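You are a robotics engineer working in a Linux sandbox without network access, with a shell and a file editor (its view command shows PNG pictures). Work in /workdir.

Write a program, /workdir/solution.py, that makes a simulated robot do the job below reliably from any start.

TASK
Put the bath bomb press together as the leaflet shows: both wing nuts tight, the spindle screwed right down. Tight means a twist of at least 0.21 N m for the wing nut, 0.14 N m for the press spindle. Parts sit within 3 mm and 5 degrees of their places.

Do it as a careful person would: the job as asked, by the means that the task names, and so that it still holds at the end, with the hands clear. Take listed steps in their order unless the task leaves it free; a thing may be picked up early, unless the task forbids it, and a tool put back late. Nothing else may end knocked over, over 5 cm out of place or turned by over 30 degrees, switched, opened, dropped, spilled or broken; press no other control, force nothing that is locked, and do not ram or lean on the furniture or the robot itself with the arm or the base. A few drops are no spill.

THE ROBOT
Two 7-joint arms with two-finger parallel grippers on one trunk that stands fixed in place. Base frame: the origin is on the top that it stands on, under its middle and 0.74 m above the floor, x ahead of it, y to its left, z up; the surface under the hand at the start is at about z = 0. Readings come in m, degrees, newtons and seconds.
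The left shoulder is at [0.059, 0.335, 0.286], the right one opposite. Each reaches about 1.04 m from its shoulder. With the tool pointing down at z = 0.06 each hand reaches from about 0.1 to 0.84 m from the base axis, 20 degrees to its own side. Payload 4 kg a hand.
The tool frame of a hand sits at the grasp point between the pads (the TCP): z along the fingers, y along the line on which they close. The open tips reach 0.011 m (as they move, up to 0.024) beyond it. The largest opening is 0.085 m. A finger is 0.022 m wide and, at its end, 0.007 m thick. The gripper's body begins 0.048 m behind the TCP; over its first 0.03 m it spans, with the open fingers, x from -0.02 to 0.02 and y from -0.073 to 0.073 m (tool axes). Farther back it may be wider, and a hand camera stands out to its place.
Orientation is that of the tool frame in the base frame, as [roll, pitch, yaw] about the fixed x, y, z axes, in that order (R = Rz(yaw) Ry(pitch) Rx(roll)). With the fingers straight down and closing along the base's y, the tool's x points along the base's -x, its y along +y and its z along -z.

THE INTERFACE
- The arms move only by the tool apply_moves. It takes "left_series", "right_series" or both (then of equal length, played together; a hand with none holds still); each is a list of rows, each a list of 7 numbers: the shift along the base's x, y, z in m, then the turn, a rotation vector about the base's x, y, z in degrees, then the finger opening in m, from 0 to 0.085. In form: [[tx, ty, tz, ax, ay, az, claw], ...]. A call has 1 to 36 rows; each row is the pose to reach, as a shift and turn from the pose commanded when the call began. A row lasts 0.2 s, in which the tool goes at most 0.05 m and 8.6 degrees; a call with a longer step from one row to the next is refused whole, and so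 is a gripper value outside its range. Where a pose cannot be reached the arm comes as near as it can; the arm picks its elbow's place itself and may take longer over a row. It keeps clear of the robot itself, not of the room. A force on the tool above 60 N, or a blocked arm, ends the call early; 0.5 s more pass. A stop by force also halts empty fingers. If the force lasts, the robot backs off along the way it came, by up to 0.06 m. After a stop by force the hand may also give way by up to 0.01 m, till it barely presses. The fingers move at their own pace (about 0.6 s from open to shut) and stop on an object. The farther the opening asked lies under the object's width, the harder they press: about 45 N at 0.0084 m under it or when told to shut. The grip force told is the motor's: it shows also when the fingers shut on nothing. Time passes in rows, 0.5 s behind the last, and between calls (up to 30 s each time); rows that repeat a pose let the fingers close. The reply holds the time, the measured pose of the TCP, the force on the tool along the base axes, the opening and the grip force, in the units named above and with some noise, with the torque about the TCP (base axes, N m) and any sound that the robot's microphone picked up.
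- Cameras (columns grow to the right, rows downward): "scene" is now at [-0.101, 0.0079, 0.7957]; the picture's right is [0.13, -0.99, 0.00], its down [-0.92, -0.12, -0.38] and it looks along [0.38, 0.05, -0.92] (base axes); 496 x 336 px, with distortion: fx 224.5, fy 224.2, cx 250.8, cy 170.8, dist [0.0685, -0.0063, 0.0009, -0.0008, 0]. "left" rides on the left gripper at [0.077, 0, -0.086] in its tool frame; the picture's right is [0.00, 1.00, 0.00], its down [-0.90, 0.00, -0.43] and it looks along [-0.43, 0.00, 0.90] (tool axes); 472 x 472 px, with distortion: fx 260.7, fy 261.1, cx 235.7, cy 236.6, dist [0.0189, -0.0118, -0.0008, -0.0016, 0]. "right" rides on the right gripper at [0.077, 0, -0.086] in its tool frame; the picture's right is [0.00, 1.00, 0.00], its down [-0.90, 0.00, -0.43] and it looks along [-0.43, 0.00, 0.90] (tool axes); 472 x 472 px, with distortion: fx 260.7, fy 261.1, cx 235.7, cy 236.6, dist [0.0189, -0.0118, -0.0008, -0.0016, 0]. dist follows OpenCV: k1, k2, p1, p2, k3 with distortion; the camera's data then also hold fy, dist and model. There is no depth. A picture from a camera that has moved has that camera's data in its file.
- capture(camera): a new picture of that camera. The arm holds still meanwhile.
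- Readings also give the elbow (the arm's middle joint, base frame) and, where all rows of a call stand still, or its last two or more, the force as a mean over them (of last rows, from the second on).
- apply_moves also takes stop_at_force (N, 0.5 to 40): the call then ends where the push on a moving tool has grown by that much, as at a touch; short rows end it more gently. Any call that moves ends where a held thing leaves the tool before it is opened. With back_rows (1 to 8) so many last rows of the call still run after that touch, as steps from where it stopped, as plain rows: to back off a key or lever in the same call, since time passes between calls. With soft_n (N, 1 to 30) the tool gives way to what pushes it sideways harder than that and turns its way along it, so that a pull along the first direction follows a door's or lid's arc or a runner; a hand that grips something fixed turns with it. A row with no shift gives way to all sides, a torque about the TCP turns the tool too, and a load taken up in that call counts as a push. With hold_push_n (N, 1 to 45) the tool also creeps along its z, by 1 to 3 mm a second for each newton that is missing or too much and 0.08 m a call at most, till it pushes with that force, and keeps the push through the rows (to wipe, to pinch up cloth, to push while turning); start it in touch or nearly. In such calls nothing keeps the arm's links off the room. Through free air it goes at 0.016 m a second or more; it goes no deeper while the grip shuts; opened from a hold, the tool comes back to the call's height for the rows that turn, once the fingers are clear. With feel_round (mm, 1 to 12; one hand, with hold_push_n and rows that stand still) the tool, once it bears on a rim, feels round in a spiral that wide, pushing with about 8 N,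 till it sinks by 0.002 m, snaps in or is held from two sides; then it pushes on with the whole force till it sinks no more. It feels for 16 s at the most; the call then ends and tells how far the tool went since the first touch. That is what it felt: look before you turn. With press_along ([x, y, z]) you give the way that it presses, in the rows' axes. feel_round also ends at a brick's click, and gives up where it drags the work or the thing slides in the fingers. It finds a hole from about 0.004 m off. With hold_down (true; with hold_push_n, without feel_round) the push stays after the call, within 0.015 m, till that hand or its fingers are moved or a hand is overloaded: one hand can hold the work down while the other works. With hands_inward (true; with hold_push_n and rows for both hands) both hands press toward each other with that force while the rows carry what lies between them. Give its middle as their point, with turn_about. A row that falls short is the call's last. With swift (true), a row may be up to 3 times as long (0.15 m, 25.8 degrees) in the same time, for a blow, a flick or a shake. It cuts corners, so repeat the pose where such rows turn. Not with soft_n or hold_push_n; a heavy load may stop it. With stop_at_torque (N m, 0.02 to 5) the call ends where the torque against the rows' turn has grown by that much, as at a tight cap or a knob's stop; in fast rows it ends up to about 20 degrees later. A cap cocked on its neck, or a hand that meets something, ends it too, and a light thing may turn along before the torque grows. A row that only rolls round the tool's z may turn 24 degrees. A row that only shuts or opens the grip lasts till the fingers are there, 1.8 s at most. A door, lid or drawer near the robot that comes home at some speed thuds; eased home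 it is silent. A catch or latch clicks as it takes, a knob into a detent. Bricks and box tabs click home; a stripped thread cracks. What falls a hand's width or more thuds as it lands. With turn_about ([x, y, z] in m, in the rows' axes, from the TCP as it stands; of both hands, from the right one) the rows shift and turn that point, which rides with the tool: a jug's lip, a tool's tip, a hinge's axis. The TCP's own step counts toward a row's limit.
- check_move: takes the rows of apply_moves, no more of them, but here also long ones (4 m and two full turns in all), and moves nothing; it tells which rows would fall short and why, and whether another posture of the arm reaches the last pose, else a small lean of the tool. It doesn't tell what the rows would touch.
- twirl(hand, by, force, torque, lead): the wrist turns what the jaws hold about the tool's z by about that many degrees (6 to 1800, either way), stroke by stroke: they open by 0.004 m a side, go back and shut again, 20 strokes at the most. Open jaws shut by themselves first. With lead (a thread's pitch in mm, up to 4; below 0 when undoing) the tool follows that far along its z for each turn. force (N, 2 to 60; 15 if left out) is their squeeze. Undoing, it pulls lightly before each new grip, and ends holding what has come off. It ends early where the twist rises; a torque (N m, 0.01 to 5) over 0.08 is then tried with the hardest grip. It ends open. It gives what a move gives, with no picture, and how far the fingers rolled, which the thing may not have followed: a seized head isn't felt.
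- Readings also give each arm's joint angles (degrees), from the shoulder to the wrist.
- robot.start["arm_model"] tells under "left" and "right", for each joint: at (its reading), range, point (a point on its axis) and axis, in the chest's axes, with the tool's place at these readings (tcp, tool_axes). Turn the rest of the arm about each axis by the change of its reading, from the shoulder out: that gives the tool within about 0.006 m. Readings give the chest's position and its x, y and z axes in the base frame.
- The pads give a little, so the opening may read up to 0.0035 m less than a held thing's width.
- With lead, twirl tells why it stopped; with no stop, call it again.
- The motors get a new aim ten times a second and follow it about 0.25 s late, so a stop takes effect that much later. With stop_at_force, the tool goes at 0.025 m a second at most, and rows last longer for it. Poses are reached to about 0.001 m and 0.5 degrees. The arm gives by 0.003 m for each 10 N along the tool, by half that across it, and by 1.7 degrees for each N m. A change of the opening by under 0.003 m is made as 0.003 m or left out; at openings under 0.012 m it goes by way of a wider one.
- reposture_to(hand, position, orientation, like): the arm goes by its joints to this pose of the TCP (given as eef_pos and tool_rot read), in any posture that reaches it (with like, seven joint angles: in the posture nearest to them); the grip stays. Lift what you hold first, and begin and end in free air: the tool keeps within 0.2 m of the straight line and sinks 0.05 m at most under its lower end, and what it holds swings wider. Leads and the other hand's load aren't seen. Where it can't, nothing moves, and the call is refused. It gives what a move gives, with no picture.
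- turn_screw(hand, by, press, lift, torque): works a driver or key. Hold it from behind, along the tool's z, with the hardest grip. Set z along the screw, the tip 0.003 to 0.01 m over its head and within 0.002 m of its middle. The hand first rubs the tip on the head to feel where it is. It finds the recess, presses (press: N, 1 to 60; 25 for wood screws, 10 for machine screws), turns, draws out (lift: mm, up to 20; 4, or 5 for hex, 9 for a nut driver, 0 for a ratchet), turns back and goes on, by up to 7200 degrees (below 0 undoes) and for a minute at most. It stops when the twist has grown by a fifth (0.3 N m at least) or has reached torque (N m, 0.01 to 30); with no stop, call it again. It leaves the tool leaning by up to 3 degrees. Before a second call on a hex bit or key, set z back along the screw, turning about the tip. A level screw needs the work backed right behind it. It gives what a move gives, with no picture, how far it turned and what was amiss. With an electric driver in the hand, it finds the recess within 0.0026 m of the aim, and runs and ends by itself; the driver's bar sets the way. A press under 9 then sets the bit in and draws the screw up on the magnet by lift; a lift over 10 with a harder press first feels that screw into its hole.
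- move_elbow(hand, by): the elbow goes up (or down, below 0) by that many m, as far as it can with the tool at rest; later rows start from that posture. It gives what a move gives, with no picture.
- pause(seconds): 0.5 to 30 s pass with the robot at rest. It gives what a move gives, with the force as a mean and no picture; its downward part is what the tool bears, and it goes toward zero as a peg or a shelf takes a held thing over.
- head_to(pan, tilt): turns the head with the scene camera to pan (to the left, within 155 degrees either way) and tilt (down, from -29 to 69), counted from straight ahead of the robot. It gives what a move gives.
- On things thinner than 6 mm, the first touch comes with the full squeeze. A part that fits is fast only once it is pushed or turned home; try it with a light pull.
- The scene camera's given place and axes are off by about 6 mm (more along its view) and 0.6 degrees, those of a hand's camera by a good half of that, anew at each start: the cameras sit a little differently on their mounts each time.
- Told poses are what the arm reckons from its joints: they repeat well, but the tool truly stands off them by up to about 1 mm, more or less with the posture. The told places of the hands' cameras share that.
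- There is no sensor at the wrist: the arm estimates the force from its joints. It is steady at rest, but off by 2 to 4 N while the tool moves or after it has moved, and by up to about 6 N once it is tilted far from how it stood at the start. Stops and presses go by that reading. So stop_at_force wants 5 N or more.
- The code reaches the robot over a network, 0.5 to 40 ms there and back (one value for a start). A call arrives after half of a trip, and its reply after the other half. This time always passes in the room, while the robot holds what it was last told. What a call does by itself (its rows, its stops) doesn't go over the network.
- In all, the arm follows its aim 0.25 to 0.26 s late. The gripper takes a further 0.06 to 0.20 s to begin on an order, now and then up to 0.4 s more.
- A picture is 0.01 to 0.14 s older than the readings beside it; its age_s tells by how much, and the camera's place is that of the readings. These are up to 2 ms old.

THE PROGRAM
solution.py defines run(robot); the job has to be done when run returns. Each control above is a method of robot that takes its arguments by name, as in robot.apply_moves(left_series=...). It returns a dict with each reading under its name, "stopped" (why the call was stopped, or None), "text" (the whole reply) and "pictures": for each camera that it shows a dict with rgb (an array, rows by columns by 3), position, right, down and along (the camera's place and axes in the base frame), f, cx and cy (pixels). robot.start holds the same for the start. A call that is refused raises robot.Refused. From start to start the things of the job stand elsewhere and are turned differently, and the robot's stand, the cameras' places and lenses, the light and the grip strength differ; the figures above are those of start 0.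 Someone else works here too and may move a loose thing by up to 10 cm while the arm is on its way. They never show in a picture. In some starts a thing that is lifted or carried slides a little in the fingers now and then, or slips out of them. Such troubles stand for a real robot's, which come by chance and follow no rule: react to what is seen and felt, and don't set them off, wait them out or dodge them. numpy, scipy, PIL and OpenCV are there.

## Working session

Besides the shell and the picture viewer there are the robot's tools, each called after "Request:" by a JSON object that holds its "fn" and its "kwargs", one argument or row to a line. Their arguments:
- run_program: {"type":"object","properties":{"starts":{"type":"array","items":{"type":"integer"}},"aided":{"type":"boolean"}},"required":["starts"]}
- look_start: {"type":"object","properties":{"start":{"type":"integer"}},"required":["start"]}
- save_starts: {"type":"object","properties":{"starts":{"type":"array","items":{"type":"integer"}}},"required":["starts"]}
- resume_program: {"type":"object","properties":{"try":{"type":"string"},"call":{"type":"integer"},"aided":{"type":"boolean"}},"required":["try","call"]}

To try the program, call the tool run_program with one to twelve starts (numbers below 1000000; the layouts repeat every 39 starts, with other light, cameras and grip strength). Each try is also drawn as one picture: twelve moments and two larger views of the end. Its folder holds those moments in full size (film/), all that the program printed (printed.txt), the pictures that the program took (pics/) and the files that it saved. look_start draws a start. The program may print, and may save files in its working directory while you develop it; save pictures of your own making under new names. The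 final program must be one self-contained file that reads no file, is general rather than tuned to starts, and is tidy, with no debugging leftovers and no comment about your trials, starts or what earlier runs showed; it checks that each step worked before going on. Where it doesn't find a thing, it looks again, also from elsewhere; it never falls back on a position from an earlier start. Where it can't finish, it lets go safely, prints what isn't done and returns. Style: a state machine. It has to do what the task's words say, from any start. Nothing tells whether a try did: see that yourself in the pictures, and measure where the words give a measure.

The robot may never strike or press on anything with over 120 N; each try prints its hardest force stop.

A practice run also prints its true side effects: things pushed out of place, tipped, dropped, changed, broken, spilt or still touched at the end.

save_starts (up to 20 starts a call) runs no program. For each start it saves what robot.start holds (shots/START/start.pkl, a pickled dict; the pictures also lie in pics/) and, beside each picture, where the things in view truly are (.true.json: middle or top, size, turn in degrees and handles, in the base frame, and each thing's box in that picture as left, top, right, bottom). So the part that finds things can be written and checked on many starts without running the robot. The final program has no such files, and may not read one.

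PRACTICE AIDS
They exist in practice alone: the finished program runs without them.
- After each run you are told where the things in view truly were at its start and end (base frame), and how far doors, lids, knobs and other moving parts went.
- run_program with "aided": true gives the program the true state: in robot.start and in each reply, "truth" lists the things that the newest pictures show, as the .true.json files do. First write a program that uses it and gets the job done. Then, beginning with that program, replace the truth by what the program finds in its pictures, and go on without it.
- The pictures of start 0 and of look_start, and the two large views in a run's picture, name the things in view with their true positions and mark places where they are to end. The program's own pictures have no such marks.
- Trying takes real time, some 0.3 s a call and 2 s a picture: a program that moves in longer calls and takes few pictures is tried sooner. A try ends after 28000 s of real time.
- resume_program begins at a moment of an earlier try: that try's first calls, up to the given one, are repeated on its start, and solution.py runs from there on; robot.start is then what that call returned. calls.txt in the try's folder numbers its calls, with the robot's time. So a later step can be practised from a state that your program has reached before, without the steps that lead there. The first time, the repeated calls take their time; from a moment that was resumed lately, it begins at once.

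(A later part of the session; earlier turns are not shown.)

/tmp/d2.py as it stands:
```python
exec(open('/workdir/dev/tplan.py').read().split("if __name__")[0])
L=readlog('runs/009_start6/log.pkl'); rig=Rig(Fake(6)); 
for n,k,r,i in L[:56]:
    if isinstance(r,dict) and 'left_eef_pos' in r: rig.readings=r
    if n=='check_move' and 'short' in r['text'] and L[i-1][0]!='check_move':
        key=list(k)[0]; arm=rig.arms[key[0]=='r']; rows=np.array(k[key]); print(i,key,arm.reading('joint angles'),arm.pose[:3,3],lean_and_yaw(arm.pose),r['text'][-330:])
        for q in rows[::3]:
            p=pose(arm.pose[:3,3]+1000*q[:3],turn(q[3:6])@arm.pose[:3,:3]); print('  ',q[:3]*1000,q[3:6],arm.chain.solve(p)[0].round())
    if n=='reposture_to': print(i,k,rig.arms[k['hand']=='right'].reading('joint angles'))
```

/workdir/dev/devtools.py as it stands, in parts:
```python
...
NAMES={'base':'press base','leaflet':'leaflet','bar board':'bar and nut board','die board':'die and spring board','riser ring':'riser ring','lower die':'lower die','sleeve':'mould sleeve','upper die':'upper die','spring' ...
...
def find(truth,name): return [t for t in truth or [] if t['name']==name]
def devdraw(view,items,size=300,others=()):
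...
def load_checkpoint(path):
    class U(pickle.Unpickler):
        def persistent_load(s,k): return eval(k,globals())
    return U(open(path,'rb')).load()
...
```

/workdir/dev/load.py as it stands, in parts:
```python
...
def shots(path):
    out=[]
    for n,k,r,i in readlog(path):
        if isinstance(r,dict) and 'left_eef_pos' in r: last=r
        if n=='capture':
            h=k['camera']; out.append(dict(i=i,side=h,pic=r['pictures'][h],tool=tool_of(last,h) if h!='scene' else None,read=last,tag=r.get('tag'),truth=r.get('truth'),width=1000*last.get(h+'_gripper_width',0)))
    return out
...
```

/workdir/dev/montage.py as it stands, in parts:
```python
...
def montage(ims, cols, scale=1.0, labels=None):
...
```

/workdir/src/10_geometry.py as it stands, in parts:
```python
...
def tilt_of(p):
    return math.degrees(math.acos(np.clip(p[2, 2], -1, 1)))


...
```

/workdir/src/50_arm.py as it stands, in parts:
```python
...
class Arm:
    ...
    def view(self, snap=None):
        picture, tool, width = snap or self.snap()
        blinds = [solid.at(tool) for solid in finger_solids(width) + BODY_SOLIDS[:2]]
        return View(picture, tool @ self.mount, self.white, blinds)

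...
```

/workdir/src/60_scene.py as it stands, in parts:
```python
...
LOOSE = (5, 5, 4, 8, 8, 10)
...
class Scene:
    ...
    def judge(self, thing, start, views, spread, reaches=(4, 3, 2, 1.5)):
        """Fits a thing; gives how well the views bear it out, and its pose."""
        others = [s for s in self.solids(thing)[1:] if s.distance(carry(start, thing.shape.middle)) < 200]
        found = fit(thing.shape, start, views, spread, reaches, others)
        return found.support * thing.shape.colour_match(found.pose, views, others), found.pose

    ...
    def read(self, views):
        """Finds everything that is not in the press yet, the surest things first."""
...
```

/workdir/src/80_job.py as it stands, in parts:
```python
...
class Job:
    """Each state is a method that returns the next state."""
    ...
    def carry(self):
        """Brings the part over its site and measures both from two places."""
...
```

Request:
{"fn": "run_program", "kwargs": {
  "starts": [7,12,13,14,17,18,19,21,22,26,32,33],
  "aided": true
}}

```text
start 7: the program ran to its end; ended at 136 s after 104 calls; force stops 0; side effects: none; picture: runs/010_start7/film.png
truly, at the start (base frame, m): press base middle [0.29, -0.072, 0.085], turned 71.0 degrees; riser ring middle [0.193, 0.107, 0.015], turned -24.0 degrees; lower die middle [0.383, 0.241, 0.023], turned 78.0 degrees; mould sleeve middle [0.187, 0.231, 0.039], turned -156.0 degrees; upper die middle [0.303, 0.313, 0.028], turned 74.0 degrees; press platen middle [0.197, -0.35, 0.024], turned -91.0 degrees; cross bar middle [0.262, -0.351, 0.029], turned -91.0 degrees; return spring middle [0.321, 0.174, 0.059], turned -89.0 degrees; return spring middle [0.321, 0.249, 0.059], turned -89.0 degrees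; press spindle middle [0.415, -0.433, 0.021], turned -82.0 degrees; wing nut middle [0.387, -0.245, 0.007], turned 141.0 degrees; wing nut middle [0.308, -0.359, 0.015], turned -96.0 degrees; leaflet middle [0.548, -0.143, 0.133], turned -97.0 degrees; bar and nut board middle [0.257, -0.351, 0.021], turned -91.0 degrees; die and spring board middle [0.276, 0.173, 0.018], turned -89.0 degrees
truly, at the end (base frame, m): press base middle [0.29, -0.072, 0.085], turned 71.0 degrees; riser ring middle [0.193, 0.107, 0.015], turned -24.0 degrees; lower die middle [0.383, 0.241, 0.023], turned 78.0 degrees; mould sleeve middle [0.187, 0.231, 0.039], turned -156.0 degrees; upper die middle [0.303, 0.313, 0.028], turned 74.0 degrees; press platen middle [0.197, -0.35, 0.024], turned -91.0 degrees; cross bar middle [0.262, -0.351, 0.029], turned -91.0 degrees; return spring middle [0.321, 0.174, 0.059], turned -89.0 degrees; return spring middle [0.321, 0.249, 0.059], turned -89.0 degrees; press spindle middle [0.415, -0.433, 0.021], turned -82.0 degrees; wing nut middle [0.387, -0.245, 0.007], turned 141.0 degrees; wing nut middle [0.308, -0.359, 0.015], turned -96.0 degrees; die and spring board middle [0.276, 0.173, 0.018], turned -89.0 degrees; leaflet middle [0.548, -0.143, 0.133], turned -97.0 degrees

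start 12: the program ran to its end; ended at 104 s after 88 calls; force stops 0; side effects: none; picture: runs/010_start12/film.png
truly, at the start (base frame, m): press base middle [0.257, 0.179, 0.085], turned -159.0 degrees; riser ring middle [0.195, 0.344, 0.015], turned -100.0 degrees; lower die middle [0.239, 0.535, 0.027], turned -21.0 degrees; mould sleeve middle [0.286, 0.327, 0.039], turned -100.0 degrees; upper die middle [0.241, 0.445, 0.032], turned 77.0 degrees; press platen middle [0.116, -0.103, 0.024], turned -87.0 degrees; cross bar middle [0.181, -0.099, 0.029], turned -87.0 degrees; return spring middle [0.301, 0.406, 0.059], turned -100.0 degrees; return spring middle [0.314, 0.48, 0.059], turned -100.0 degrees; press spindle middle [0.341, -0.105, 0.021], turned 102.0 degrees; wing nut middle [0.205, 0.02, 0.015], turned 122.0 degrees; wing nut middle [0.267, -0.015, 0.007], turned -49.0 degrees; leaflet middle [0.494, 0.214, 0.133], turned -93.0 degrees; bar and nut board middle [0.176, -0.099, 0.021], turned -87.0 degrees; die and spring board middle [0.256, 0.414, 0.018], turned -100.0 degrees
truly, at the end (base frame, m): press base middle [0.257, 0.179, 0.085], turned -159.0 degrees; riser ring middle [0.195, 0.344, 0.015], turned -100.0 degrees; lower die middle [0.239, 0.535, 0.027], turned -21.0 degrees; mould sleeve middle [0.286, 0.327, 0.039], turned -100.0 degrees; upper die middle [0.241, 0.445, 0.032], turned 77.0 degrees; press platen middle [0.116, -0.103, 0.024], turned -87.0 degrees; cross bar middle [0.181, -0.099, 0.029], turned -87.0 degrees; return spring middle [0.301, 0.406, 0.059], turned -100.0 degrees; press spindle middle [0.341, -0.105, 0.021], turned 102.0 degrees; wing nut middle [0.205, 0.02, 0.015],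 turned 122.0 degrees; wing nut middle [0.267, -0.015, 0.007], turned -49.0 degrees; die and spring board middle [0.256, 0.414, 0.018], turned -100.0 degrees; leaflet middle [0.494, 0.214, 0.133], turned -93.0 degrees

start 13: the program ran to its end; ended at 120 s after 102 calls; force stops 0; side effects: none; picture: runs/010_start13/film.png
truly, at the start (base frame, m): press base middle [0.193, 0.157, 0.085], turned -24.0 degrees; riser ring middle [0.275, 0.328, 0.015], turned -98.0 degrees; lower die middle [0.259, 0.499, 0.027], turned -27.0 degrees; mould sleeve middle [0.26, 0.415, 0.039], turned 111.0 degrees; upper die middle [0.337, 0.487, 0.032], turned 105.0 degrees; press platen middle [0.228, -0.099, 0.024], turned -101.0 degrees; cross bar middle [0.292, -0.112, 0.029], turned -101.0 degrees; return spring middle [0.378, 0.394, 0.059], turned -98.0 degrees; return spring middle [0.388, 0.468, 0.059], turned -98.0 degrees; press spindle middle [0.368, -0.17, 0.021], turned 31.0 degrees; wing nut middle [0.349, -0.002, 0.015], turned 114.0 degrees; wing nut middle [0.37, -0.086, 0.015], turned 19.0 degrees; bar and nut board middle [0.287, -0.111, 0.021], turned -101.0 degrees; leaflet middle [0.566, 0.255, 0.133], turned -90.0 degrees; die and spring board middle [0.333, 0.4, 0.018], turned -98.0 degrees
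truly, at the end (base frame, m): press base middle [0.193, 0.157, 0.085], turned -24.0 degrees; riser ring middle [0.275, 0.328, 0.015], turned -98.0 degrees; lower die middle [0.259, 0.499, 0.027], turned -27.0 degrees; mould sleeve middle [0.26, 0.415, 0.039], turned 111.0 degrees; upper die middle [0.337, 0.487, 0.032], turned 105.0 degrees; press platen middle [0.228, -0.099, 0.024], turned -101.0 degrees; cross bar middle [0.292, -0.112, 0.029], turned -101.0 degrees; return spring middle [0.378, 0.394, 0.059], turned -98.0 degrees; return spring middle [0.388, 0.468, 0.059], turned -98.0 degrees; press spindle middle [0.368, -0.17, 0.021], turned 31.0 degrees; wing nut middle [0.349, -0.002, 0.015], turned 114.0 degrees; wing nut middle [0.37, -0.086, 0.015], turned 19.0 degrees; die and spring board middle [0.333, 0.4, 0.018], turned -98.0 degrees; leaflet middle [0.566, 0.255, 0.133], turned -90.0 degrees

start 14: the program ran to its end; ended at 124 s after 100 calls; force stops 0; side effects: none; picture: runs/010_start14/film.png
truly, at the start (base frame, m): press base middle [0.213, 0.13, 0.085], turned 31.0 degrees; riser ring middle [0.215, 0.295, 0.015], turned -141.0 degrees; lower die middle [0.383, 0.411, 0.024], turned 164.0 degrees; mould sleeve middle [0.222, 0.419, 0.039], turned -150.0 degrees; upper die middle [0.279, 0.516, 0.028], turned -7.0 degrees; press platen middle [0.148, -0.145, 0.024], turned -77.0 degrees; cross bar middle [0.211, -0.13, 0.029], turned -77.0 degrees; return spring middle [0.326, 0.38, 0.059], turned -88.0 degrees; return spring middle [0.323, 0.455, 0.059], turned -88.0 degrees; press spindle middle [0.324, -0.186, 0.021], turned -178.0 degrees; wing nut middle [0.25, -0.01, 0.015], turned 63.0 degrees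; wing nut middle [0.247, -0.069, 0.015], turned 124.0 degrees; leaflet middle [0.552, 0.107, 0.133], turned -84.0 degrees; die and spring board middle [0.281, 0.378, 0.018], turned -88.0 degrees; bar and nut board middle [0.206, -0.131, 0.021], turned -77.0 degrees
truly, at the end (base frame, m): press base middle [0.213, 0.13, 0.085], turned 31.0 degrees; riser ring middle [0.215, 0.295, 0.015], turned -141.0 degrees; lower die middle [0.383, 0.411, 0.024], turned 164.0 degrees; mould sleeve middle [0.222, 0.419, 0.039], turned -150.0 degrees; upper die middle [0.279, 0.516, 0.028], turned -7.0 degrees; press platen middle [0.148, -0.145, 0.024], turned -77.0 degrees; cross bar middle [0.211, -0.13, 0.029], turned -77.0 degrees; return spring middle [0.326, 0.38, 0.059], turned -88.0 degrees; return spring middle [0.323, 0.455, 0.059], turned -88.0 degrees; press spindle middle [0.324, -0.186, 0.021], turned -178.0 degrees; wing nut middle [0.25, -0.01, 0.015], turned 63.0 degrees; wing nut middle [0.247, -0.069, 0.015], turned 124.0 degrees; die and spring board middle [0.281, 0.378, 0.018], turned -88.0 degrees; leaflet middle [0.552, 0.107, 0.133], turned -84.0 degrees; bar and nut board middle [0.206, -0.131, 0.021], turned -77.0 degrees

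start 17: the program ran to its end; ended at 101 s after 88 calls; force stops 0; side effects: none; picture: runs/010_start17/film.png
truly, at the start (base frame, m): press base middle [0.24, 0.194, 0.085], turned 84.0 degrees; riser ring middle [0.241, 0.366, 0.015], turned -82.0 degrees; lower die middle [0.184, 0.538, 0.027], turned 171.0 degrees; mould sleeve middle [0.355, 0.409, 0.039], turned -87.0 degrees; upper die middle [0.198, 0.452, 0.032], turned 159.0 degrees; press platen middle [0.214, -0.09, 0.024], turned -115.0 degrees; cross bar middle [0.273, -0.117, 0.029], turned -115.0 degrees; return spring middle [0.322, 0.458, 0.059], turned -82.0 degrees; return spring middle [0.311, 0.532, 0.059], turned -82.0 degrees; press spindle middle [0.409, -0.167, 0.021], turned 114.0 degrees; wing nut middle [0.381, -0.031, 0.007], turned -53.0 degrees; wing nut middle [0.374, -0.077, 0.015], turned -142.0 degrees; leaflet middle [0.549, 0.264, 0.133], turned -89.0 degrees; bar and nut board middle [0.268, -0.115, 0.021], turned -115.0 degrees; die and spring board middle [0.277, 0.452, 0.018], turned -82.0 degrees
truly, at the end (base frame, m): press base middle [0.24, 0.194, 0.085], turned 84.0 degrees; riser ring middle [0.241, 0.366, 0.015], turned -82.0 degrees; lower die middle [0.184, 0.538, 0.027], turned 171.0 degrees; mould sleeve middle [0.355, 0.409, 0.039], turned -87.0 degrees; upper die middle [0.198, 0.452, 0.032], turned 159.0 degrees; press platen middle [0.214, -0.09, 0.024], turned -115.0 degrees; cross bar middle [0.273, -0.117, 0.029], turned -115.0 degrees; return spring middle [0.322, 0.458, 0.059], turned -82.0 degrees; return spring middle [0.311, 0.532, 0.059], turned -82.0 degrees; press spindle middle [0.409, -0.167, 0.021],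 turned 114.0 degrees; wing nut middle [0.381, -0.031, 0.007], turned -53.0 degrees; wing nut middle [0.374, -0.077, 0.015], turned -142.0 degrees; die and spring board middle [0.277, 0.452, 0.018], turned -82.0 degrees; leaflet middle [0.549, 0.264, 0.133], turned -89.0 degrees

start 18: the program ran to its end; ended at 138 s after 102 calls; force stops 0; side effects: none; picture: runs/010_start18/film.png
truly, at the start (base frame, m): press base middle [0.216, 0.138, 0.085], turned -105.0 degrees; riser ring middle [0.23, 0.314, 0.015], turned -94.0 degrees; lower die middle [0.283, 0.509, 0.027], turned -104.0 degrees; mould sleeve middle [0.361, 0.251, 0.035], turned 81.0 degrees; upper die middle [0.396, 0.466, 0.028], turned -90.0 degrees; press platen middle [0.182, -0.107, 0.024], turned -90.0 degrees; cross bar middle [0.247, -0.108, 0.029], turned -90.0 degrees; return spring middle [0.328, 0.387, 0.059], turned -94.0 degrees; return spring middle [0.333, 0.462, 0.059], turned -94.0 degrees; press spindle middle [0.276, -0.26, 0.016], turned 136.0 degrees; wing nut middle [0.32, -0.017, 0.015], turned -106.0 degrees; wing nut middle [0.338, -0.105, 0.009], turned -32.0 degrees; leaflet middle [0.526, 0.159, 0.133], turned -86.0 degrees; bar and nut board middle [0.242, -0.108, 0.021], turned -90.0 degrees; die and spring board middle [0.283, 0.39, 0.018], turned -94.0 degrees
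truly, at the end (base frame, m): press base middle [0.216, 0.138, 0.085], turned -105.0 degrees; riser ring middle [0.23, 0.314, 0.015], turned -94.0 degrees; lower die middle [0.283, 0.509, 0.027], turned -104.0 degrees; mould sleeve middle [0.361, 0.251, 0.035], turned 81.0 degrees; upper die middle [0.396, 0.466, 0.028], turned -90.0 degrees; press platen middle [0.182, -0.107, 0.024], turned -90.0 degrees; cross bar middle [0.247, -0.108, 0.029], turned -90.0 degrees; return spring middle [0.328, 0.387, 0.059], turned -94.0 degrees; return spring middle [0.333, 0.462, 0.059], turned -94.0 degrees; press spindle middle [0.276, -0.26, 0.016], turned 136.0 degrees; wing nut middle [0.32, -0.017, 0.015], turned -106.0 degrees; wing nut middle [0.338, -0.105, 0.009], turned -32.0 degrees; die and spring board middle [0.283, 0.39, 0.018], turned -94.0 degrees; leaflet middle [0.526, 0.159, 0.133], turned -86.0 degrees

start 19: the program ran to its end; ended at 129 s after 102 calls; force stops 0; side effects: none; picture: runs/010_start19/film.png
truly, at the start (base frame, m): press base middle [0.31, -0.027, 0.085], turned -40.0 degrees; riser ring middle [0.316, 0.181, 0.015], turned -73.0 degrees; lower die middle [0.286, 0.353, 0.027], turned -40.0 degrees; mould sleeve middle [0.431, 0.227, 0.039], turned 30.0 degrees; upper die middle [0.267, 0.255, 0.032], turned 145.0 degrees; press platen middle [0.182, -0.315, 0.024], turned -77.0 degrees; cross bar middle [0.246, -0.301, 0.029], turned -77.0 degrees; return spring middle [0.381, 0.285, 0.059], turned -73.0 degrees; return spring middle [0.359, 0.357, 0.059], turned -73.0 degrees; press spindle middle [0.352, -0.365, 0.028], turned -34.0 degrees; wing nut middle [0.325, -0.238, 0.007], turned -102.0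 degrees; wing nut middle [0.393, -0.199, 0.007], turned 142.0 degrees; leaflet middle [0.602, -0.068, 0.133], turned -85.0 degrees; bar and nut board middle [0.241, -0.302, 0.021], turned -77.0 degrees; die and spring board middle [0.338, 0.272, 0.018], turned -73.0 degrees
truly, at the end (base frame, m): press base middle [0.31, -0.027, 0.085], turned -40.0 degrees; riser ring middle [0.316, 0.181, 0.015], turned -73.0 degrees; lower die middle [0.286, 0.353, 0.027], turned -40.0 degrees; mould sleeve middle [0.431, 0.227, 0.039], turned 30.0 degrees; upper die middle [0.267, 0.255, 0.032], turned 145.0 degrees; press platen middle [0.182, -0.315, 0.024], turned -77.0 degrees; cross bar middle [0.246, -0.301, 0.029], turned -77.0 degrees; return spring middle [0.381, 0.285, 0.059], turned -73.0 degrees; return spring middle [0.359, 0.357, 0.059], turned -73.0 degrees; press spindle middle [0.352, -0.365, 0.028], turned -34.0 degrees; wing nut middle [0.325, -0.238, 0.007], turned -102.0 degrees; wing nut middle [0.393, -0.199, 0.007], turned 142.0 degrees; die and spring board middle [0.338, 0.272, 0.018], turned -73.0 degrees; leaflet middle [0.602, -0.068, 0.133], turned -85.0 degrees; bar and nut board middle [0.241, -0.302, 0.021], turned -77.0 degrees

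start 21: the program ran to its end; ended at 120 s after 100 calls; force stops 0; side effects: none; picture: runs/010_start21/film.png
truly, at the start (base frame, m): press base middle [0.374, -0.032, 0.085], turned 6.0 degrees; riser ring middle [0.392, 0.191, 0.015], turned 22.0 degrees; lower die middle [0.445, 0.354, 0.024], turned 20.0 degrees; mould sleeve middle [0.32, 0.262, 0.039], turned 30.0 degrees; upper die middle [0.312, 0.363, 0.032], turned 95.0 degrees; press platen middle [0.257, -0.282, 0.024], turned -81.0 degrees; cross bar middle [0.321, -0.271, 0.029], turned -81.0 degrees; return spring middle [0.404, 0.281, 0.059], turned -75.0 degrees; return spring middle [0.385, 0.353, 0.059], turned -75.0 degrees; press spindle middle [0.473, -0.367, 0.021], turned -29.0 degrees; wing nut middle [0.355, -0.135, 0.007], turned 113.0 degrees; wing nut middle [0.375, -0.242, 0.017], turned -81.0 degrees; leaflet middle [0.61, -0.046, 0.133], turned -86.0 degrees; bar and nut board middle [0.316, -0.272, 0.021], turned -81.0 degrees; die and spring board middle [0.361, 0.269, 0.018], turned -75.0 degrees
truly, at the end (base frame, m): press base middle [0.374, -0.032, 0.085], turned 6.0 degrees; riser ring middle [0.392, 0.191, 0.015], turned 22.0 degrees; lower die middle [0.445, 0.354, 0.024], turned 20.0 degrees; mould sleeve middle [0.32, 0.262, 0.039], turned 30.0 degrees; upper die middle [0.312, 0.363, 0.032], turned 95.0 degrees; press platen middle [0.257, -0.282, 0.024], turned -81.0 degrees; cross bar middle [0.321, -0.271, 0.029], turned -81.0 degrees; return spring middle [0.404, 0.281, 0.059], turned -75.0 degrees; return spring middle [0.385, 0.353, 0.059], turned -75.0 degrees; press spindle middle [0.473, -0.367, 0.021], turned -29.0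 degrees; wing nut middle [0.355, -0.135, 0.007], turned 113.0 degrees; wing nut middle [0.375, -0.242, 0.017], turned -81.0 degrees; die and spring board middle [0.361, 0.269, 0.018], turned -75.0 degrees; leaflet middle [0.61, -0.046, 0.133], turned -86.0 degrees; bar and nut board middle [0.316, -0.272, 0.021], turned -81.0 degrees

start 22: the program ran to its end; ended at 117 s after 100 calls; force stops 0; side effects: none; picture: runs/010_start22/film.png
truly, at the start (base frame, m): press base middle [0.228, 0.122, 0.085], turned -94.0 degrees; riser ring middle [0.291, 0.283, 0.015], turned -66.0 degrees; lower die middle [0.212, 0.431, 0.027], turned 102.0 degrees; mould sleeve middle [0.393, 0.285, 0.035], turned -76.0 degrees; upper die middle [0.321, 0.516, 0.028], turned 154.0 degrees; press platen middle [0.234, -0.141, 0.024], turned -87.0 degrees; cross bar middle [0.298, -0.137, 0.029], turned -87.0 degrees; return spring middle [0.333, 0.375, 0.059], turned -93.0 degrees; return spring middle [0.336, 0.45, 0.059], turned -93.0 degrees; press spindle middle [0.375, -0.261, 0.028], turned -158.0 degrees; wing nut middle [0.352, -0.029, 0.014], turned 150.0 degrees; wing nut middle [0.388, -0.102, 0.007], turned -158.0 degrees; leaflet middle [0.534, 0.019, 0.133], turned -85.0 degrees; bar and nut board middle [0.293, -0.138, 0.021], turned -87.0 degrees; die and spring board middle [0.288, 0.377, 0.018], turned -93.0 degrees
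truly, at the end (base frame, m): press base middle [0.228, 0.122, 0.085], turned -94.0 degrees; riser ring middle [0.291, 0.283, 0.015], turned -66.0 degrees; lower die middle [0.212, 0.431, 0.027], turned 102.0 degrees; mould sleeve middle [0.393, 0.285, 0.035], turned -76.0 degrees; upper die middle [0.321, 0.516, 0.028], turned 154.0 degrees; press platen middle [0.234, -0.141, 0.024], turned -87.0 degrees; cross bar middle [0.298, -0.137, 0.029], turned -87.0 degrees; return spring middle [0.333, 0.375, 0.059], turned -93.0 degrees; return spring middle [0.336, 0.45, 0.059], turned -93.0 degrees; press spindle middle [0.375, -0.261, 0.028], turned -158.0 degrees; wing nut middle [0.352, -0.029, 0.014], turned 150.0 degrees; wing nut middle [0.388, -0.102, 0.007], turned -158.0 degrees; die and spring board middle [0.288, 0.377, 0.018], turned -93.0 degrees; leaflet middle [0.534, 0.019, 0.133], turned -85.0 degrees; bar and nut board middle [0.293, -0.138, 0.021], turned -87.0 degrees

start 26: the program ran to its end; ended at 138 s after 112 calls; force stops 0; side effects: none; picture: runs/010_start26/film.png
truly, at the start (base frame, m): press base middle [0.256, 0.029, 0.085], turned 127.0 degrees; riser ring middle [0.328, 0.28, 0.012], turned -109.0 degrees; lower die middle [0.324, 0.376, 0.024], turned 10.0 degrees; mould sleeve middle [0.183, 0.328, 0.039], turned 71.0 degrees; upper die middle [0.202, 0.415, 0.032], turned -11.0 degrees; press platen middle [0.212, -0.254, 0.024], turned -80.0 degrees; cross bar middle [0.276, -0.243, 0.029], turned -80.0 degrees; return spring middle [0.266, 0.296, 0.059], turned -90.0 degrees; return spring middle [0.266, 0.371, 0.059], turned -90.0 degrees; press spindle middle [0.369, -0.388, 0.015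], turned 157.0 degrees; wing nut middle [0.33, -0.195, 0.015], turned -26.0 degrees; wing nut middle [0.368, -0.24, 0.007], turned -155.0 degrees; leaflet middle [0.518, 0.127, 0.133], turned -90.0 degrees; bar and nut board middle [0.271, -0.244, 0.021], turned -80.0 degrees; die and spring board middle [0.221, 0.296, 0.018], turned -90.0 degrees
truly, at the end (base frame, m): press base middle [0.256, 0.029, 0.085], turned 127.0 degrees; riser ring middle [0.328, 0.28, 0.012], turned -109.0 degrees; lower die middle [0.324, 0.376, 0.024], turned 10.0 degrees; mould sleeve middle [0.183, 0.328, 0.039], turned 71.0 degrees; upper die middle [0.202, 0.415, 0.032], turned -11.0 degrees; press platen middle [0.212, -0.254, 0.024], turned -80.0 degrees; cross bar middle [0.276, -0.243, 0.029], turned -80.0 degrees; return spring middle [0.266, 0.296, 0.059], turned -90.0 degrees; return spring middle [0.266, 0.371, 0.059], turned -90.0 degrees; press spindle middle [0.369, -0.388, 0.015], turned 157.0 degrees; wing nut middle [0.33, -0.195, 0.015], turned -26.0 degrees; wing nut middle [0.368, -0.24, 0.007], turned -155.0 degrees; die and spring board middle [0.221, 0.296, 0.018], turned -90.0 degrees; leaflet middle [0.518, 0.127, 0.133], turned -90.0 degrees; bar and nut board middle [0.271, -0.244, 0.021], turned -80.0 degrees

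start 32: the program ran to its end; ended at 101 s after 88 calls; force stops 0; side effects: none; picture: runs/010_start32/film.png
truly, at the start (base frame, m): press base middle [0.352, 0.174, 0.085], turned 155.0 degrees; riser ring middle [0.323, 0.323, 0.015], turned 69.0 degrees; lower die middle [0.234, 0.555, 0.025], turned -54.0 degrees; mould sleeve middle [0.414, 0.565, 0.035], turned -6.0 degrees; upper die middle [0.235, 0.421, 0.032], turned -103.0 degrees; press platen middle [0.187, -0.086, 0.024], turned -89.0 degrees; cross bar middle [0.252, -0.085, 0.029], turned -89.0 degrees; return spring middle [0.366, 0.433, 0.059], turned -88.0 degrees; return spring middle [0.363, 0.508, 0.059], turned -88.0 degrees; press spindle middle [0.34, -0.166, 0.028], turned -41.0 degrees; wing nut middle [0.29, 0.01, 0.015], turned 90.0 degrees; wing nut middle [0.303, -0.094, 0.015], turned -85.0 degrees; bar and nut board middle [0.247, -0.085, 0.021], turned -89.0 degrees; die and spring board middle [0.321, 0.431, 0.018], turned -88.0 degrees; leaflet middle [0.6, 0.271, 0.133], turned -94.0 degrees
truly, at the end (base frame, m): press base middle [0.352, 0.174, 0.085], turned 155.0 degrees; riser ring middle [0.323, 0.323, 0.015], turned 69.0 degrees; mould sleeve middle [0.414, 0.565, 0.035], turned -6.0 degrees; upper die middle [0.235, 0.421, 0.032], turned -103.0 degrees; press platen middle [0.187, -0.086, 0.024], turned -89.0 degrees; cross bar middle [0.252, -0.085, 0.029], turned -89.0 degrees; return spring middle [0.366, 0.433, 0.059], turned -88.0 degrees; return spring middle [0.363, 0.508, 0.059], turned -88.0 degrees; press spindle middle [0.34, -0.166, 0.028], turned -41.0 degrees; wing nut middle [0.29, 0.01, 0.015], turned 90.0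 degrees; wing nut middle [0.303, -0.094, 0.015], turned -85.0 degrees; die and spring board middle [0.321, 0.431, 0.018], turned -88.0 degrees; leaflet middle [0.6, 0.271, 0.133], turned -94.0 degrees; bar and nut board middle [0.247, -0.085, 0.021], turned -89.0 degrees

start 33: the program ran to its end; ended at 164 s after 120 calls; force stops 0; side effects: none; picture: runs/010_start33/film.png
truly, at the start (base frame, m): press base middle [0.278, -0.006, 0.085], turned 170.0 degrees; riser ring middle [0.238, 0.166, 0.014], turned 135.0 degrees; lower die middle [0.372, 0.34, 0.024], turned 127.0 degrees; mould sleeve middle [0.345, 0.222, 0.039], turned 77.0 degrees; upper die middle [0.192, 0.249, 0.032], turned 112.0 degrees; press platen middle [0.179, -0.22, 0.024], turned -94.0 degrees; cross bar middle [0.244, -0.224, 0.029], turned -94.0 degrees; return spring middle [0.315, 0.297, 0.059], turned -84.0 degrees; return spring middle [0.308, 0.372, 0.059], turned -84.0 degrees; press spindle middle [0.325, -0.361, 0.015], turned -85.0 degrees; wing nut middle [0.338, -0.127, 0.009], turned -96.0 degrees; wing nut middle [0.338, -0.201, 0.007], turned -46.0 degrees; leaflet middle [0.527, -0.042, 0.133], turned -99.0 degrees; bar and nut board middle [0.239, -0.224, 0.021], turned -94.0 degrees
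truly, at the end (base frame, m): press base middle [0.278, -0.006, 0.085], turned 170.0 degrees; riser ring middle [0.238, 0.166, 0.014], turned 135.0 degrees; lower die middle [0.372, 0.34, 0.024], turned 127.0 degrees; mould sleeve middle [0.345, 0.222, 0.039], turned 77.0 degrees; upper die middle [0.192, 0.249, 0.032], turned 112.0 degrees; press platen middle [0.179, -0.22, 0.024], turned -94.0 degrees; cross bar middle [0.244, -0.224, 0.029], turned -94.0 degrees; return spring middle [0.315, 0.297, 0.059], turned -84.0 degrees; return spring middle [0.308, 0.372, 0.059], turned -84.0 degrees; press spindle middle [0.325, -0.361, 0.015], turned -85.0 degrees; wing nut middle [0.338, -0.127, 0.009], turned -96.0 degrees; wing nut middle [0.338, -0.201, 0.007], turned -46.0 degrees; die and spring board middle [0.27, 0.293, 0.018], turned -84.0 degrees; leaflet middle [0.527, -0.042, 0.133], turned -99.0 degrees; bar and nut board middle [0.239, -0.224, 0.021], turned -94.0 degrees
```

```bash
cd /workdir
cat > dev/looks.py <<'E'
exec(open('/workdir/dev/tplan.py').read().split("if __name__")[0])
RUNS={int(p.split('start')[1]):p for p in sorted(glob.glob('/workdir/runs/009*')+glob.glob('/workdir/runs/010*'))}
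def surveyed(k):
    d=RUNS[k]; name,st=load_checkpoint(glob.glob(d+'/cp/*surveyed.pkl')[0]); job=Job.__new__(Job); job.__dict__.update(st)
    S={s['i']:s for s in shots(d+'/log.pkl')}; looks={}; T=[]
    for s in S.values():
        for t in s['truth'] or []:
            if not any(t['name']==u['name'] and np.allclose(t['centre'],u['centre'],atol=.003) for u in T): T.append(t)
    def V(s): return job.rig.arms[s['side']=='right'].view((s['pic'],s['tool'],s['width']))
    for i,ns in pickle.load(open(d+'/looks.pkl','rb')): looks[i]=[V(S[n]) for n in ns]
    job.survey_views=[V(s) for s in list(S.values())[:8]]
    return job,looks,T
def nearest(T,th,p=None):
    m=carry(th.pose if p is None else p,th.shape.middle); u=min(find(T,NAMES[th.name]),key=lambda u:np.linalg.norm(m-1000*np.array(u['centre']))); return u,m-1000*np.array(u['centre'])
E
cat > /tmp/t1.py <<'E'
exec(open('/workdir/dev/looks.py').read())
ims=[];lab=[]
for k in RUNS:
    job,looks,T=surveyed(k); sc=job.scene; o=f'{k}: '
    for th in [sc.leaflet,sc.base,sc.bar_board,sc.die_board,*sc.parts]:
        if th.pose is None: o+=f' {th.name}:NONE'; continue
        u,e=nearest(T,th)
        if np.linalg.norm(e[:2])>4 or abs(e[2])>9: o+=f' {th.name}:{e.round()}'
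    for i,V in sorted(looks.items()):
        th=sc.parts[i]
        if not V: o+=f' {th.name}:noviews'; continue
        m,p=sc.judge(th,th.pose,V,LOOSE,(9,6,4,2.5,1.5,1.5)); u,e=nearest(T,th,p)
        o+=f' {th.name[:2]}{m:.2f}'+(f'({e.round(1)},t{tilt_of(p):.0f}/{u["tilt"]})' if np.abs(e).max()>1.6 or abs(tilt_of(p)-u['tilt'])>3 else '')
        if th.name=='wing nut': ims.append(np.hstack([devdraw(v,[(th.shape,p)],150) for v in V])); lab.append(f'{k} {m:.2f}')
    print(o,flush=True)
cv2.imwrite('/tmp/m.png',montage(ims,6,1,lab))
E
python3 /tmp/t1.py; grep -c DETOUR runs/010*/dev.txt | tr '\n' ' ' | sed 's/runs.010_start//g; s/.dev.txt//g'; cat runs/010*/dev.txt | grep CHECK | sed -E 's/.*row [0-9]+: //; s/; short.*//' | sort | uniq -c
```

```text
0:  ri0.68 lo0.50([-0.1 -0.2 -1.7],t1/0) sl0.69 up0.59 wi0.50 wi0.45 sp0.46
1:  lower die:[ 11. -72. -12.] ri0.33([-0.2  1.  -7. ],t15/0) lo0.42([ 10.9 -70.6 -10. ],t1/0) sl0.55 up0.53 wi0.44([ 0.6 -0.3 -1.6],t90/90) wi0.50([ 0.  -0.  -0.2],t98/90) sp0.43
2:  spring:[ 1. -1. -9.] ri0.71 lo0.44([-0.1 -0.6 -1.9],t12/12) sl0.51 up0.42 wi0.54([ 0.2 -0.9 -0.5],t93/90) wi0.52 sp0.43
3:  spring:[-36.  -4.  -8.] ri0.62([ 0.3  0.4 -2.2],t1/0) lo0.41([ 0.3  0.3 -2.7],t1/0) sl0.40 up0.32 wi0.53 wi0.38([ 0.6  1.7 -0.3],t78/90) sp0.40
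5:  ri0.75 lo0.52([ 1.2 -0.3 -1.7],t12/13) sl0.53 up0.46 wi0.50([-0.6 -0.5 -0.1],t85/90) wi0.45([0.4 0.8 0.9],t8/0) sp0.39
6:  ri0.83 lo0.50 sl0.50 up0.49 wi0.53 wi0.52 sp0.46
12:  die board:[ 6. -1. -2.] lower die:[  2. -89. -10.] ri0.79 lo0.35([  1.2 -90.3 -10.7],t2/0) sl0.63 up0.41 wi0.59([-0.1 -0.8 -0.6],t85/88) wi0.54 sp0.41
13:  ri0.83 lo0.42 sl0.61 up0.58 wi0.45 wi0.45 sp0.42
14:  ri0.55 lo0.46([ 0.5 -0.6 -3. ],t15/13) sl0.70 up0.59 wi0.42 wi0.50([-0.4 -0.3 -1.4],t94/90) sp0.32
17:  die board:[ 5.  2. -3.] ri0.80 lo0.50([-0.1  0.2 -2.7],t1/0) sl0.56 up0.45 wi0.60 wi0.53 sp0.43
18:  ri0.83 lo0.53([-0.2 -0.5 -2.1],t2/0) sl0.56 up0.61 wi0.43 wi0.42([ 0.6 -0.6 -1.1],t95/90) sp0.46
19:  ri0.71 lo0.48([-0.5 -0.  -2.1],t1/0) sl0.54 up0.39 wi0.59 wi0.53 sp0.48
21:  spring:[ 4. -2. -5.] ri0.69 lo0.46 sl0.57 up0.42 wi0.37 wi0.52([ 0.9 -1.  -0.4],t3/0) sp0.48([-0.6 -1.1 -2.4],t90/90)
22:  ri0.34 lo0.40([ 1.6 -0.8 -1.2],t3/0) sl0.48 up0.40 wi0.58 wi0.48 sp0.39
26:  ri0.68 lo0.43 sl0.65 up0.44 wi0.49([-0.5  1.3  0. ],t84/90) wi0.53([0.3 1.3 0.1],t91/87) sp0.42
32:  ri0.72 lo0.53 sl0.43 up0.53 wi0.45 wi0.40([-0.  -0.3 -1.7],t92/90) sp0.44
33:  spring:[ 3. -3. -2.] spindle:[ 4. -1.  5.] ri0.73 lo0.50 sl0.46 up0.46 wi0.61 wi0.58 sp0.36([2.1 0.2 1.6],t81/75)
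7:  ri0.56([ 0.1 -0.3 -2. ],t1/0) lo0.45 sl0.39 up0.50 wi0.61 wi0.47 sp0.49
12:2 13:4 14:3 17:2 18:4 19:4 21:3 22:3 26:4 32:2 33:6 7:4       3 joint 1 at its end 
      1 joint 1, 6, 7 at its end 
      2 joint 6 at its end 
    169 joint 6, 7 at its end 
      1 joint 7 at its end 
     10 the arm would meet the robot's body
```

View /tmp/m.png

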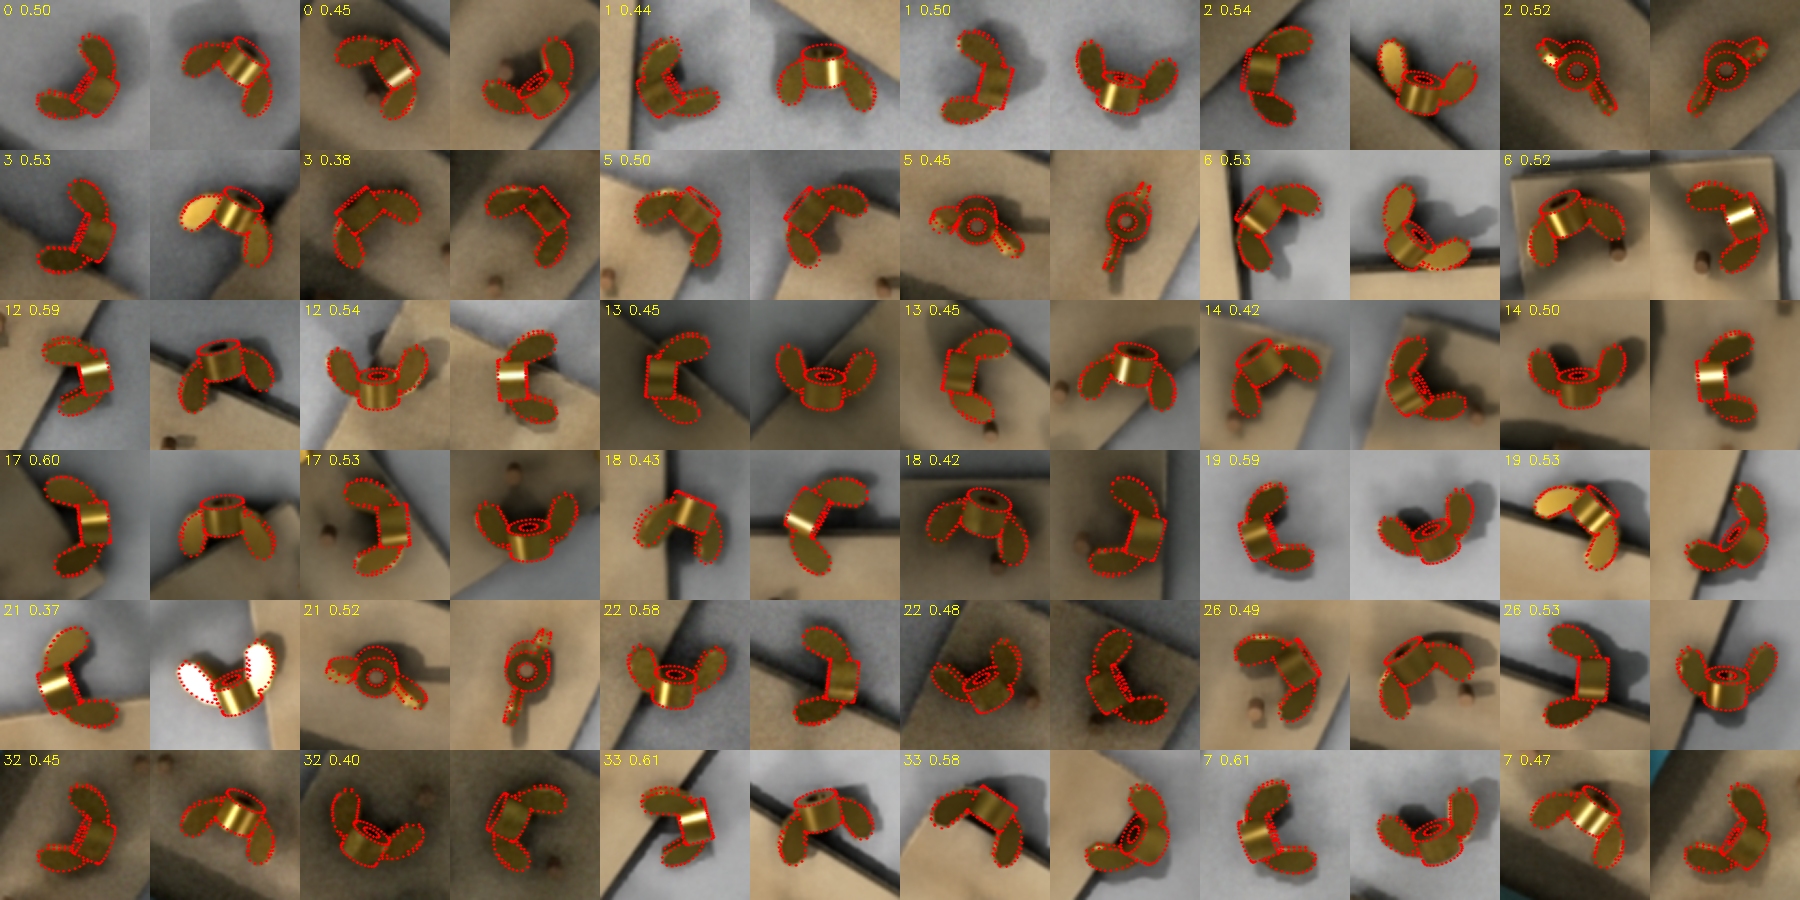

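```bash
cd /workdir && sed -i 's#runs/009_start6#runs/010_start33#; s/Fake(6)/Fake(33)/; s/L\[:56\]/L/; s/rows\[::3\]/rows[[0,len(rows)\/\/2,-1]]/; s/\[-330:\]/[-200:-40]/' /tmp/d2.py && python3 /tmp/d2.py | cut -c1-330
```

```text
5 left_series [ 16.3  35.9 -26.8  55.4  15.2  91.7 142.1] [539.   67.9 330. ] (array([-0.1,  0. ,  0. ]), 179.9) hand would fall short: row 10, 11, 12, 13, 14, 15, 16, 17, 18 (row 10: joint 6, 7 at its end (1 is at the shoulder); short by 0.027 m and 7.0 degrees; another p
   [-13.66  26.98   0.  ] [ 0.01 -0.01 -7.42] [ 27.  29.   0.  63.  -0.  88. 161.]
   [-136.57  269.77    0.  ] [  0.05  -0.09 -74.23] [  -1.    5.   -0.   97.   -0.   78. -104.]
   [-239.   472.1    0. ] [   0.05   -0.11 -129.9 ] [-41.   2.  -0. 101.  -0.  78.  -9.]
9 {'hand': 'left', 'position': [0.3, 0.54, 0.36], 'orientation': [180.0, 0.0, 49.99999999999999], 'like': [-41.19775894509383, 0.9089972839705919, -6.298303823071905e-15, 95.88184461773989, -0.006641529252249256, 83.21322652590574, -8.795350826347857]} [-32.1   0.5   9.5  96.2   0.   83.1  -8.6]
24 left_series [  7.7  10.4 -46.8  94.3   7.7  78.7  84.3] [300.5  70.4 329.8] (array([0.08, 0.06, 0.  ]), -139.8) hand would fall short: row 15, 16, 17, 18, 19, 20, 21, 22, 23 (row 15: joint 6, 7 at its end (1 is at the shoulder); short by 0.004 m and 1.0 degrees; another p
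   [-0.02 20.87  0.01] [-0.01  0.01 -7.56] [ 45.   4.  -0.  98.   0.  78. 103.]
   [ -0.27 250.45   0.11] [ -0.11   0.06 -90.77] [   2.   -9.    0.  111.    0.   79. -132.]
   [ -0.5 469.6   0.2] [  -0.11    0.11 -170.2 ] [-41.   2.   0. 101.  -0.  78.  -9.]
28 {'hand': 'left', 'position': [0.3, 0.54, 0.36], 'orientation': [180.0, 0.0, 49.99999999999999], 'like': [-41.19775894509383, 0.9089972839705919, -6.298303823071905e-15, 95.88184461773989, -0.006641529252249256, 83.21322652590574, -8.795350826347857]} [-35.9   1.    5.7  95.9  -0.1  83.4  -8.4]
65 left_series [-35.8   1.2   5.7 101.1  -0.1  77.4  -8.4] [300.2 539.9 330.4] (array([ 0.24, -0.33,  0.  ]), 49.89965093264323) left hand would fall short: row 23 (row 23: joint 1 at its end (1 is at the shoulder); short by 0.036 m and 0.0 degrees; another p
   [ -5.1  -15.06  -3.34] [  1.01   0.23 -15.05] [-39.  -1.   0. 104.   1.  76.   4.]
   [ -61.25 -180.76  -40.09] [   0.58   18.32 -179.74] [ 10. -16.   0. 124.  12.  74. 117.]
   [-108.46 -320.1  -221.  ] [-133.56   47.98 -281.81] [  59.   17.    0.  139.   15.   42. -162.]
72 left_series [ -72.9  -35.  -106.2  137.3  -23.4   46.5 -105.1] [190.8 220.2 109.2] (array([20.1 ,  0.11,  0.  ]), 90.3) short: row 22, 23, 24, 25, 26, 27, 28, 29, 30, 31, 32, 33, 34 (row 22: joint 6, 7 at its end (1 is at the shoulder); short by 0.001 m and 6.0 degrees; another p
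   [0.89 0.85 0.01] [-0.49 -2.08  7.64] [  57.   17.    0.  139.   15.   42. -168.]
   [16.01 15.29  0.11] [  8.93 -32.   138.37] [ 35.  15.  -0. 138.   2.  40.  89.]
   [30.01 28.67  0.2 ] [ 85.33 -84.89 233.82] [ 17.  19.   0. 134.  -8.  46. -10.]
78 {'hand': 'left', 'position': [0.22081055553567946, 0.24887488921756776, 0.36], 'orientation': [180.0, 20.000000000000004, 0.0], 'like': [16.926788225918926, -4.213076717765489, 0.0, 104.24353784741064, -5.795569213754106, 99.1249319665605, -16.873718175003006]} [ 10.4  -4.3  -5.7 104.2  -6.   99.1 -16.2]
88 left_series [-30.6  63.1 -96.8 125.6  63.9  79.8 175.7] [346.4 221.1 122.3] (array([-0. ,  0.2,  0. ]), 90.1) left hand would fall short: row 3, 4, 5, 6, 7, 8, 9, 10 (row 3: joint 6, 7 at its end (1 is at the shoulder); short by 0.004 m and 2.0 degrees; another p
   [ 0.    0.   34.96] [0. 0. 0.] [  21.   13.    0.  124.   -0.   43. -111.]
   [16.37 74.01 43.7 ] [ -0.09  -0.12 -37.56] [  7.  11.  -0. 124.  -0.  45. -59.]
   [ 26.2  118.42 -16.3 ] [ -0.1   -0.18 -60.1 ] [ -2.  20.  -0. 128.  -0.  32. -28.]
94 {'hand': 'left', 'position': [0.3725978869615395, 0.33952007573067045, 0.36], 'orientation': [180.0, 0.0, 29.999999999999993], 'like': [-1.7449446304667742, 0.06754808130010133, -2.0689174838859136e-12, 96.7329609377799, -0.007630095339607124, 83.2011303169304, -28.24799789603432]} [-11.5   0.4  -9.8  96.4   0.2  83.2 -28.4]
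101 left_series [  37.7   26.7   53.   128.7  -33.9   39.7 -170.5] [373.3 340.7 105.8] (array([0.09, 0.05, 0.  ]), -150.0)  fall short: row 5, 6, 7, 8, 9, 10, 11, 12, 13, 14, 15, 16, 17 (row 5: joint 6, 7 at its end (1 is at the shoulder); short by 0.003 m and 4.0 degrees; another p
   [ 0.  0. 40.] [0. 0. 0.] [ -2.  15.  -0. 124.   0.  41. 152.]
   [-68.6  -88.02  60.  ] [  0.12  -0.2  181.89] [ 18.   6.  -0. 131.   0.  43. -50.]
   [-135.78 -174.2    32.62] [-0.09 -0.05  0.  ] [ 43.   8.   0. 136.   0.  36. 107.]
107 {'hand': 'left', 'position': [0.2375231024569269, 0.16649781989169254, 0.36], 'orientation': [-180.0, 0.0, -149.99999999999997], 'like': [42.6617537854554, -9.7884707277519, 0.0, 105.46576435028966, 0.006598295902563223, 84.32682285513732, 107.34446328438514]} [ 44.5  -9.9   1.8 105.5   0.2  84.4 107.2]
111 left_series [ 42.9   8.    0.7 136.3  -0.3  35.8 107.9] [237.6 166.  137.6] (array([0.04, 0.14, 0.  ]), -149.90008726650692) eft hand would fall short: row 12, 13, 14, 15, 16, 17, 18, 19 (row 12: joint 6, 7 at its end (1 is at the shoulder); short by 0.002 m and 7.0 degrees; another p
   [ 0.77 -1.32 -2.36] [  0.8    0.68 -14.41] [ 43.   9.   0. 135.   0.  36. 121.]
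   [  7.71 -13.16 -23.63] [  -3.19   13.81 -143.5 ] [  47.   20.   -0.  128.    4.   43. -115.]
   [ 14.46 -24.68 -44.31] [ -63.01   17.16 -260.3 ] [ 49.  30.   0. 119.   5.  51.   7.]
117 {'hand': 'left', 'position': [0.2520589585482678, 0.14132097860998052, 0.36], 'orientation': [180.0, 20.000000000000004, -59.999999999999986], 'like': [48.86293326787385, 8.485793394370324, -5.389095475187447e-15, 90.90305694184043, 3.8444493265452593, 100.24703906892033, 11.173006194798063]} [ 47.2   8.6  -1.5  90.8   4.  1
```

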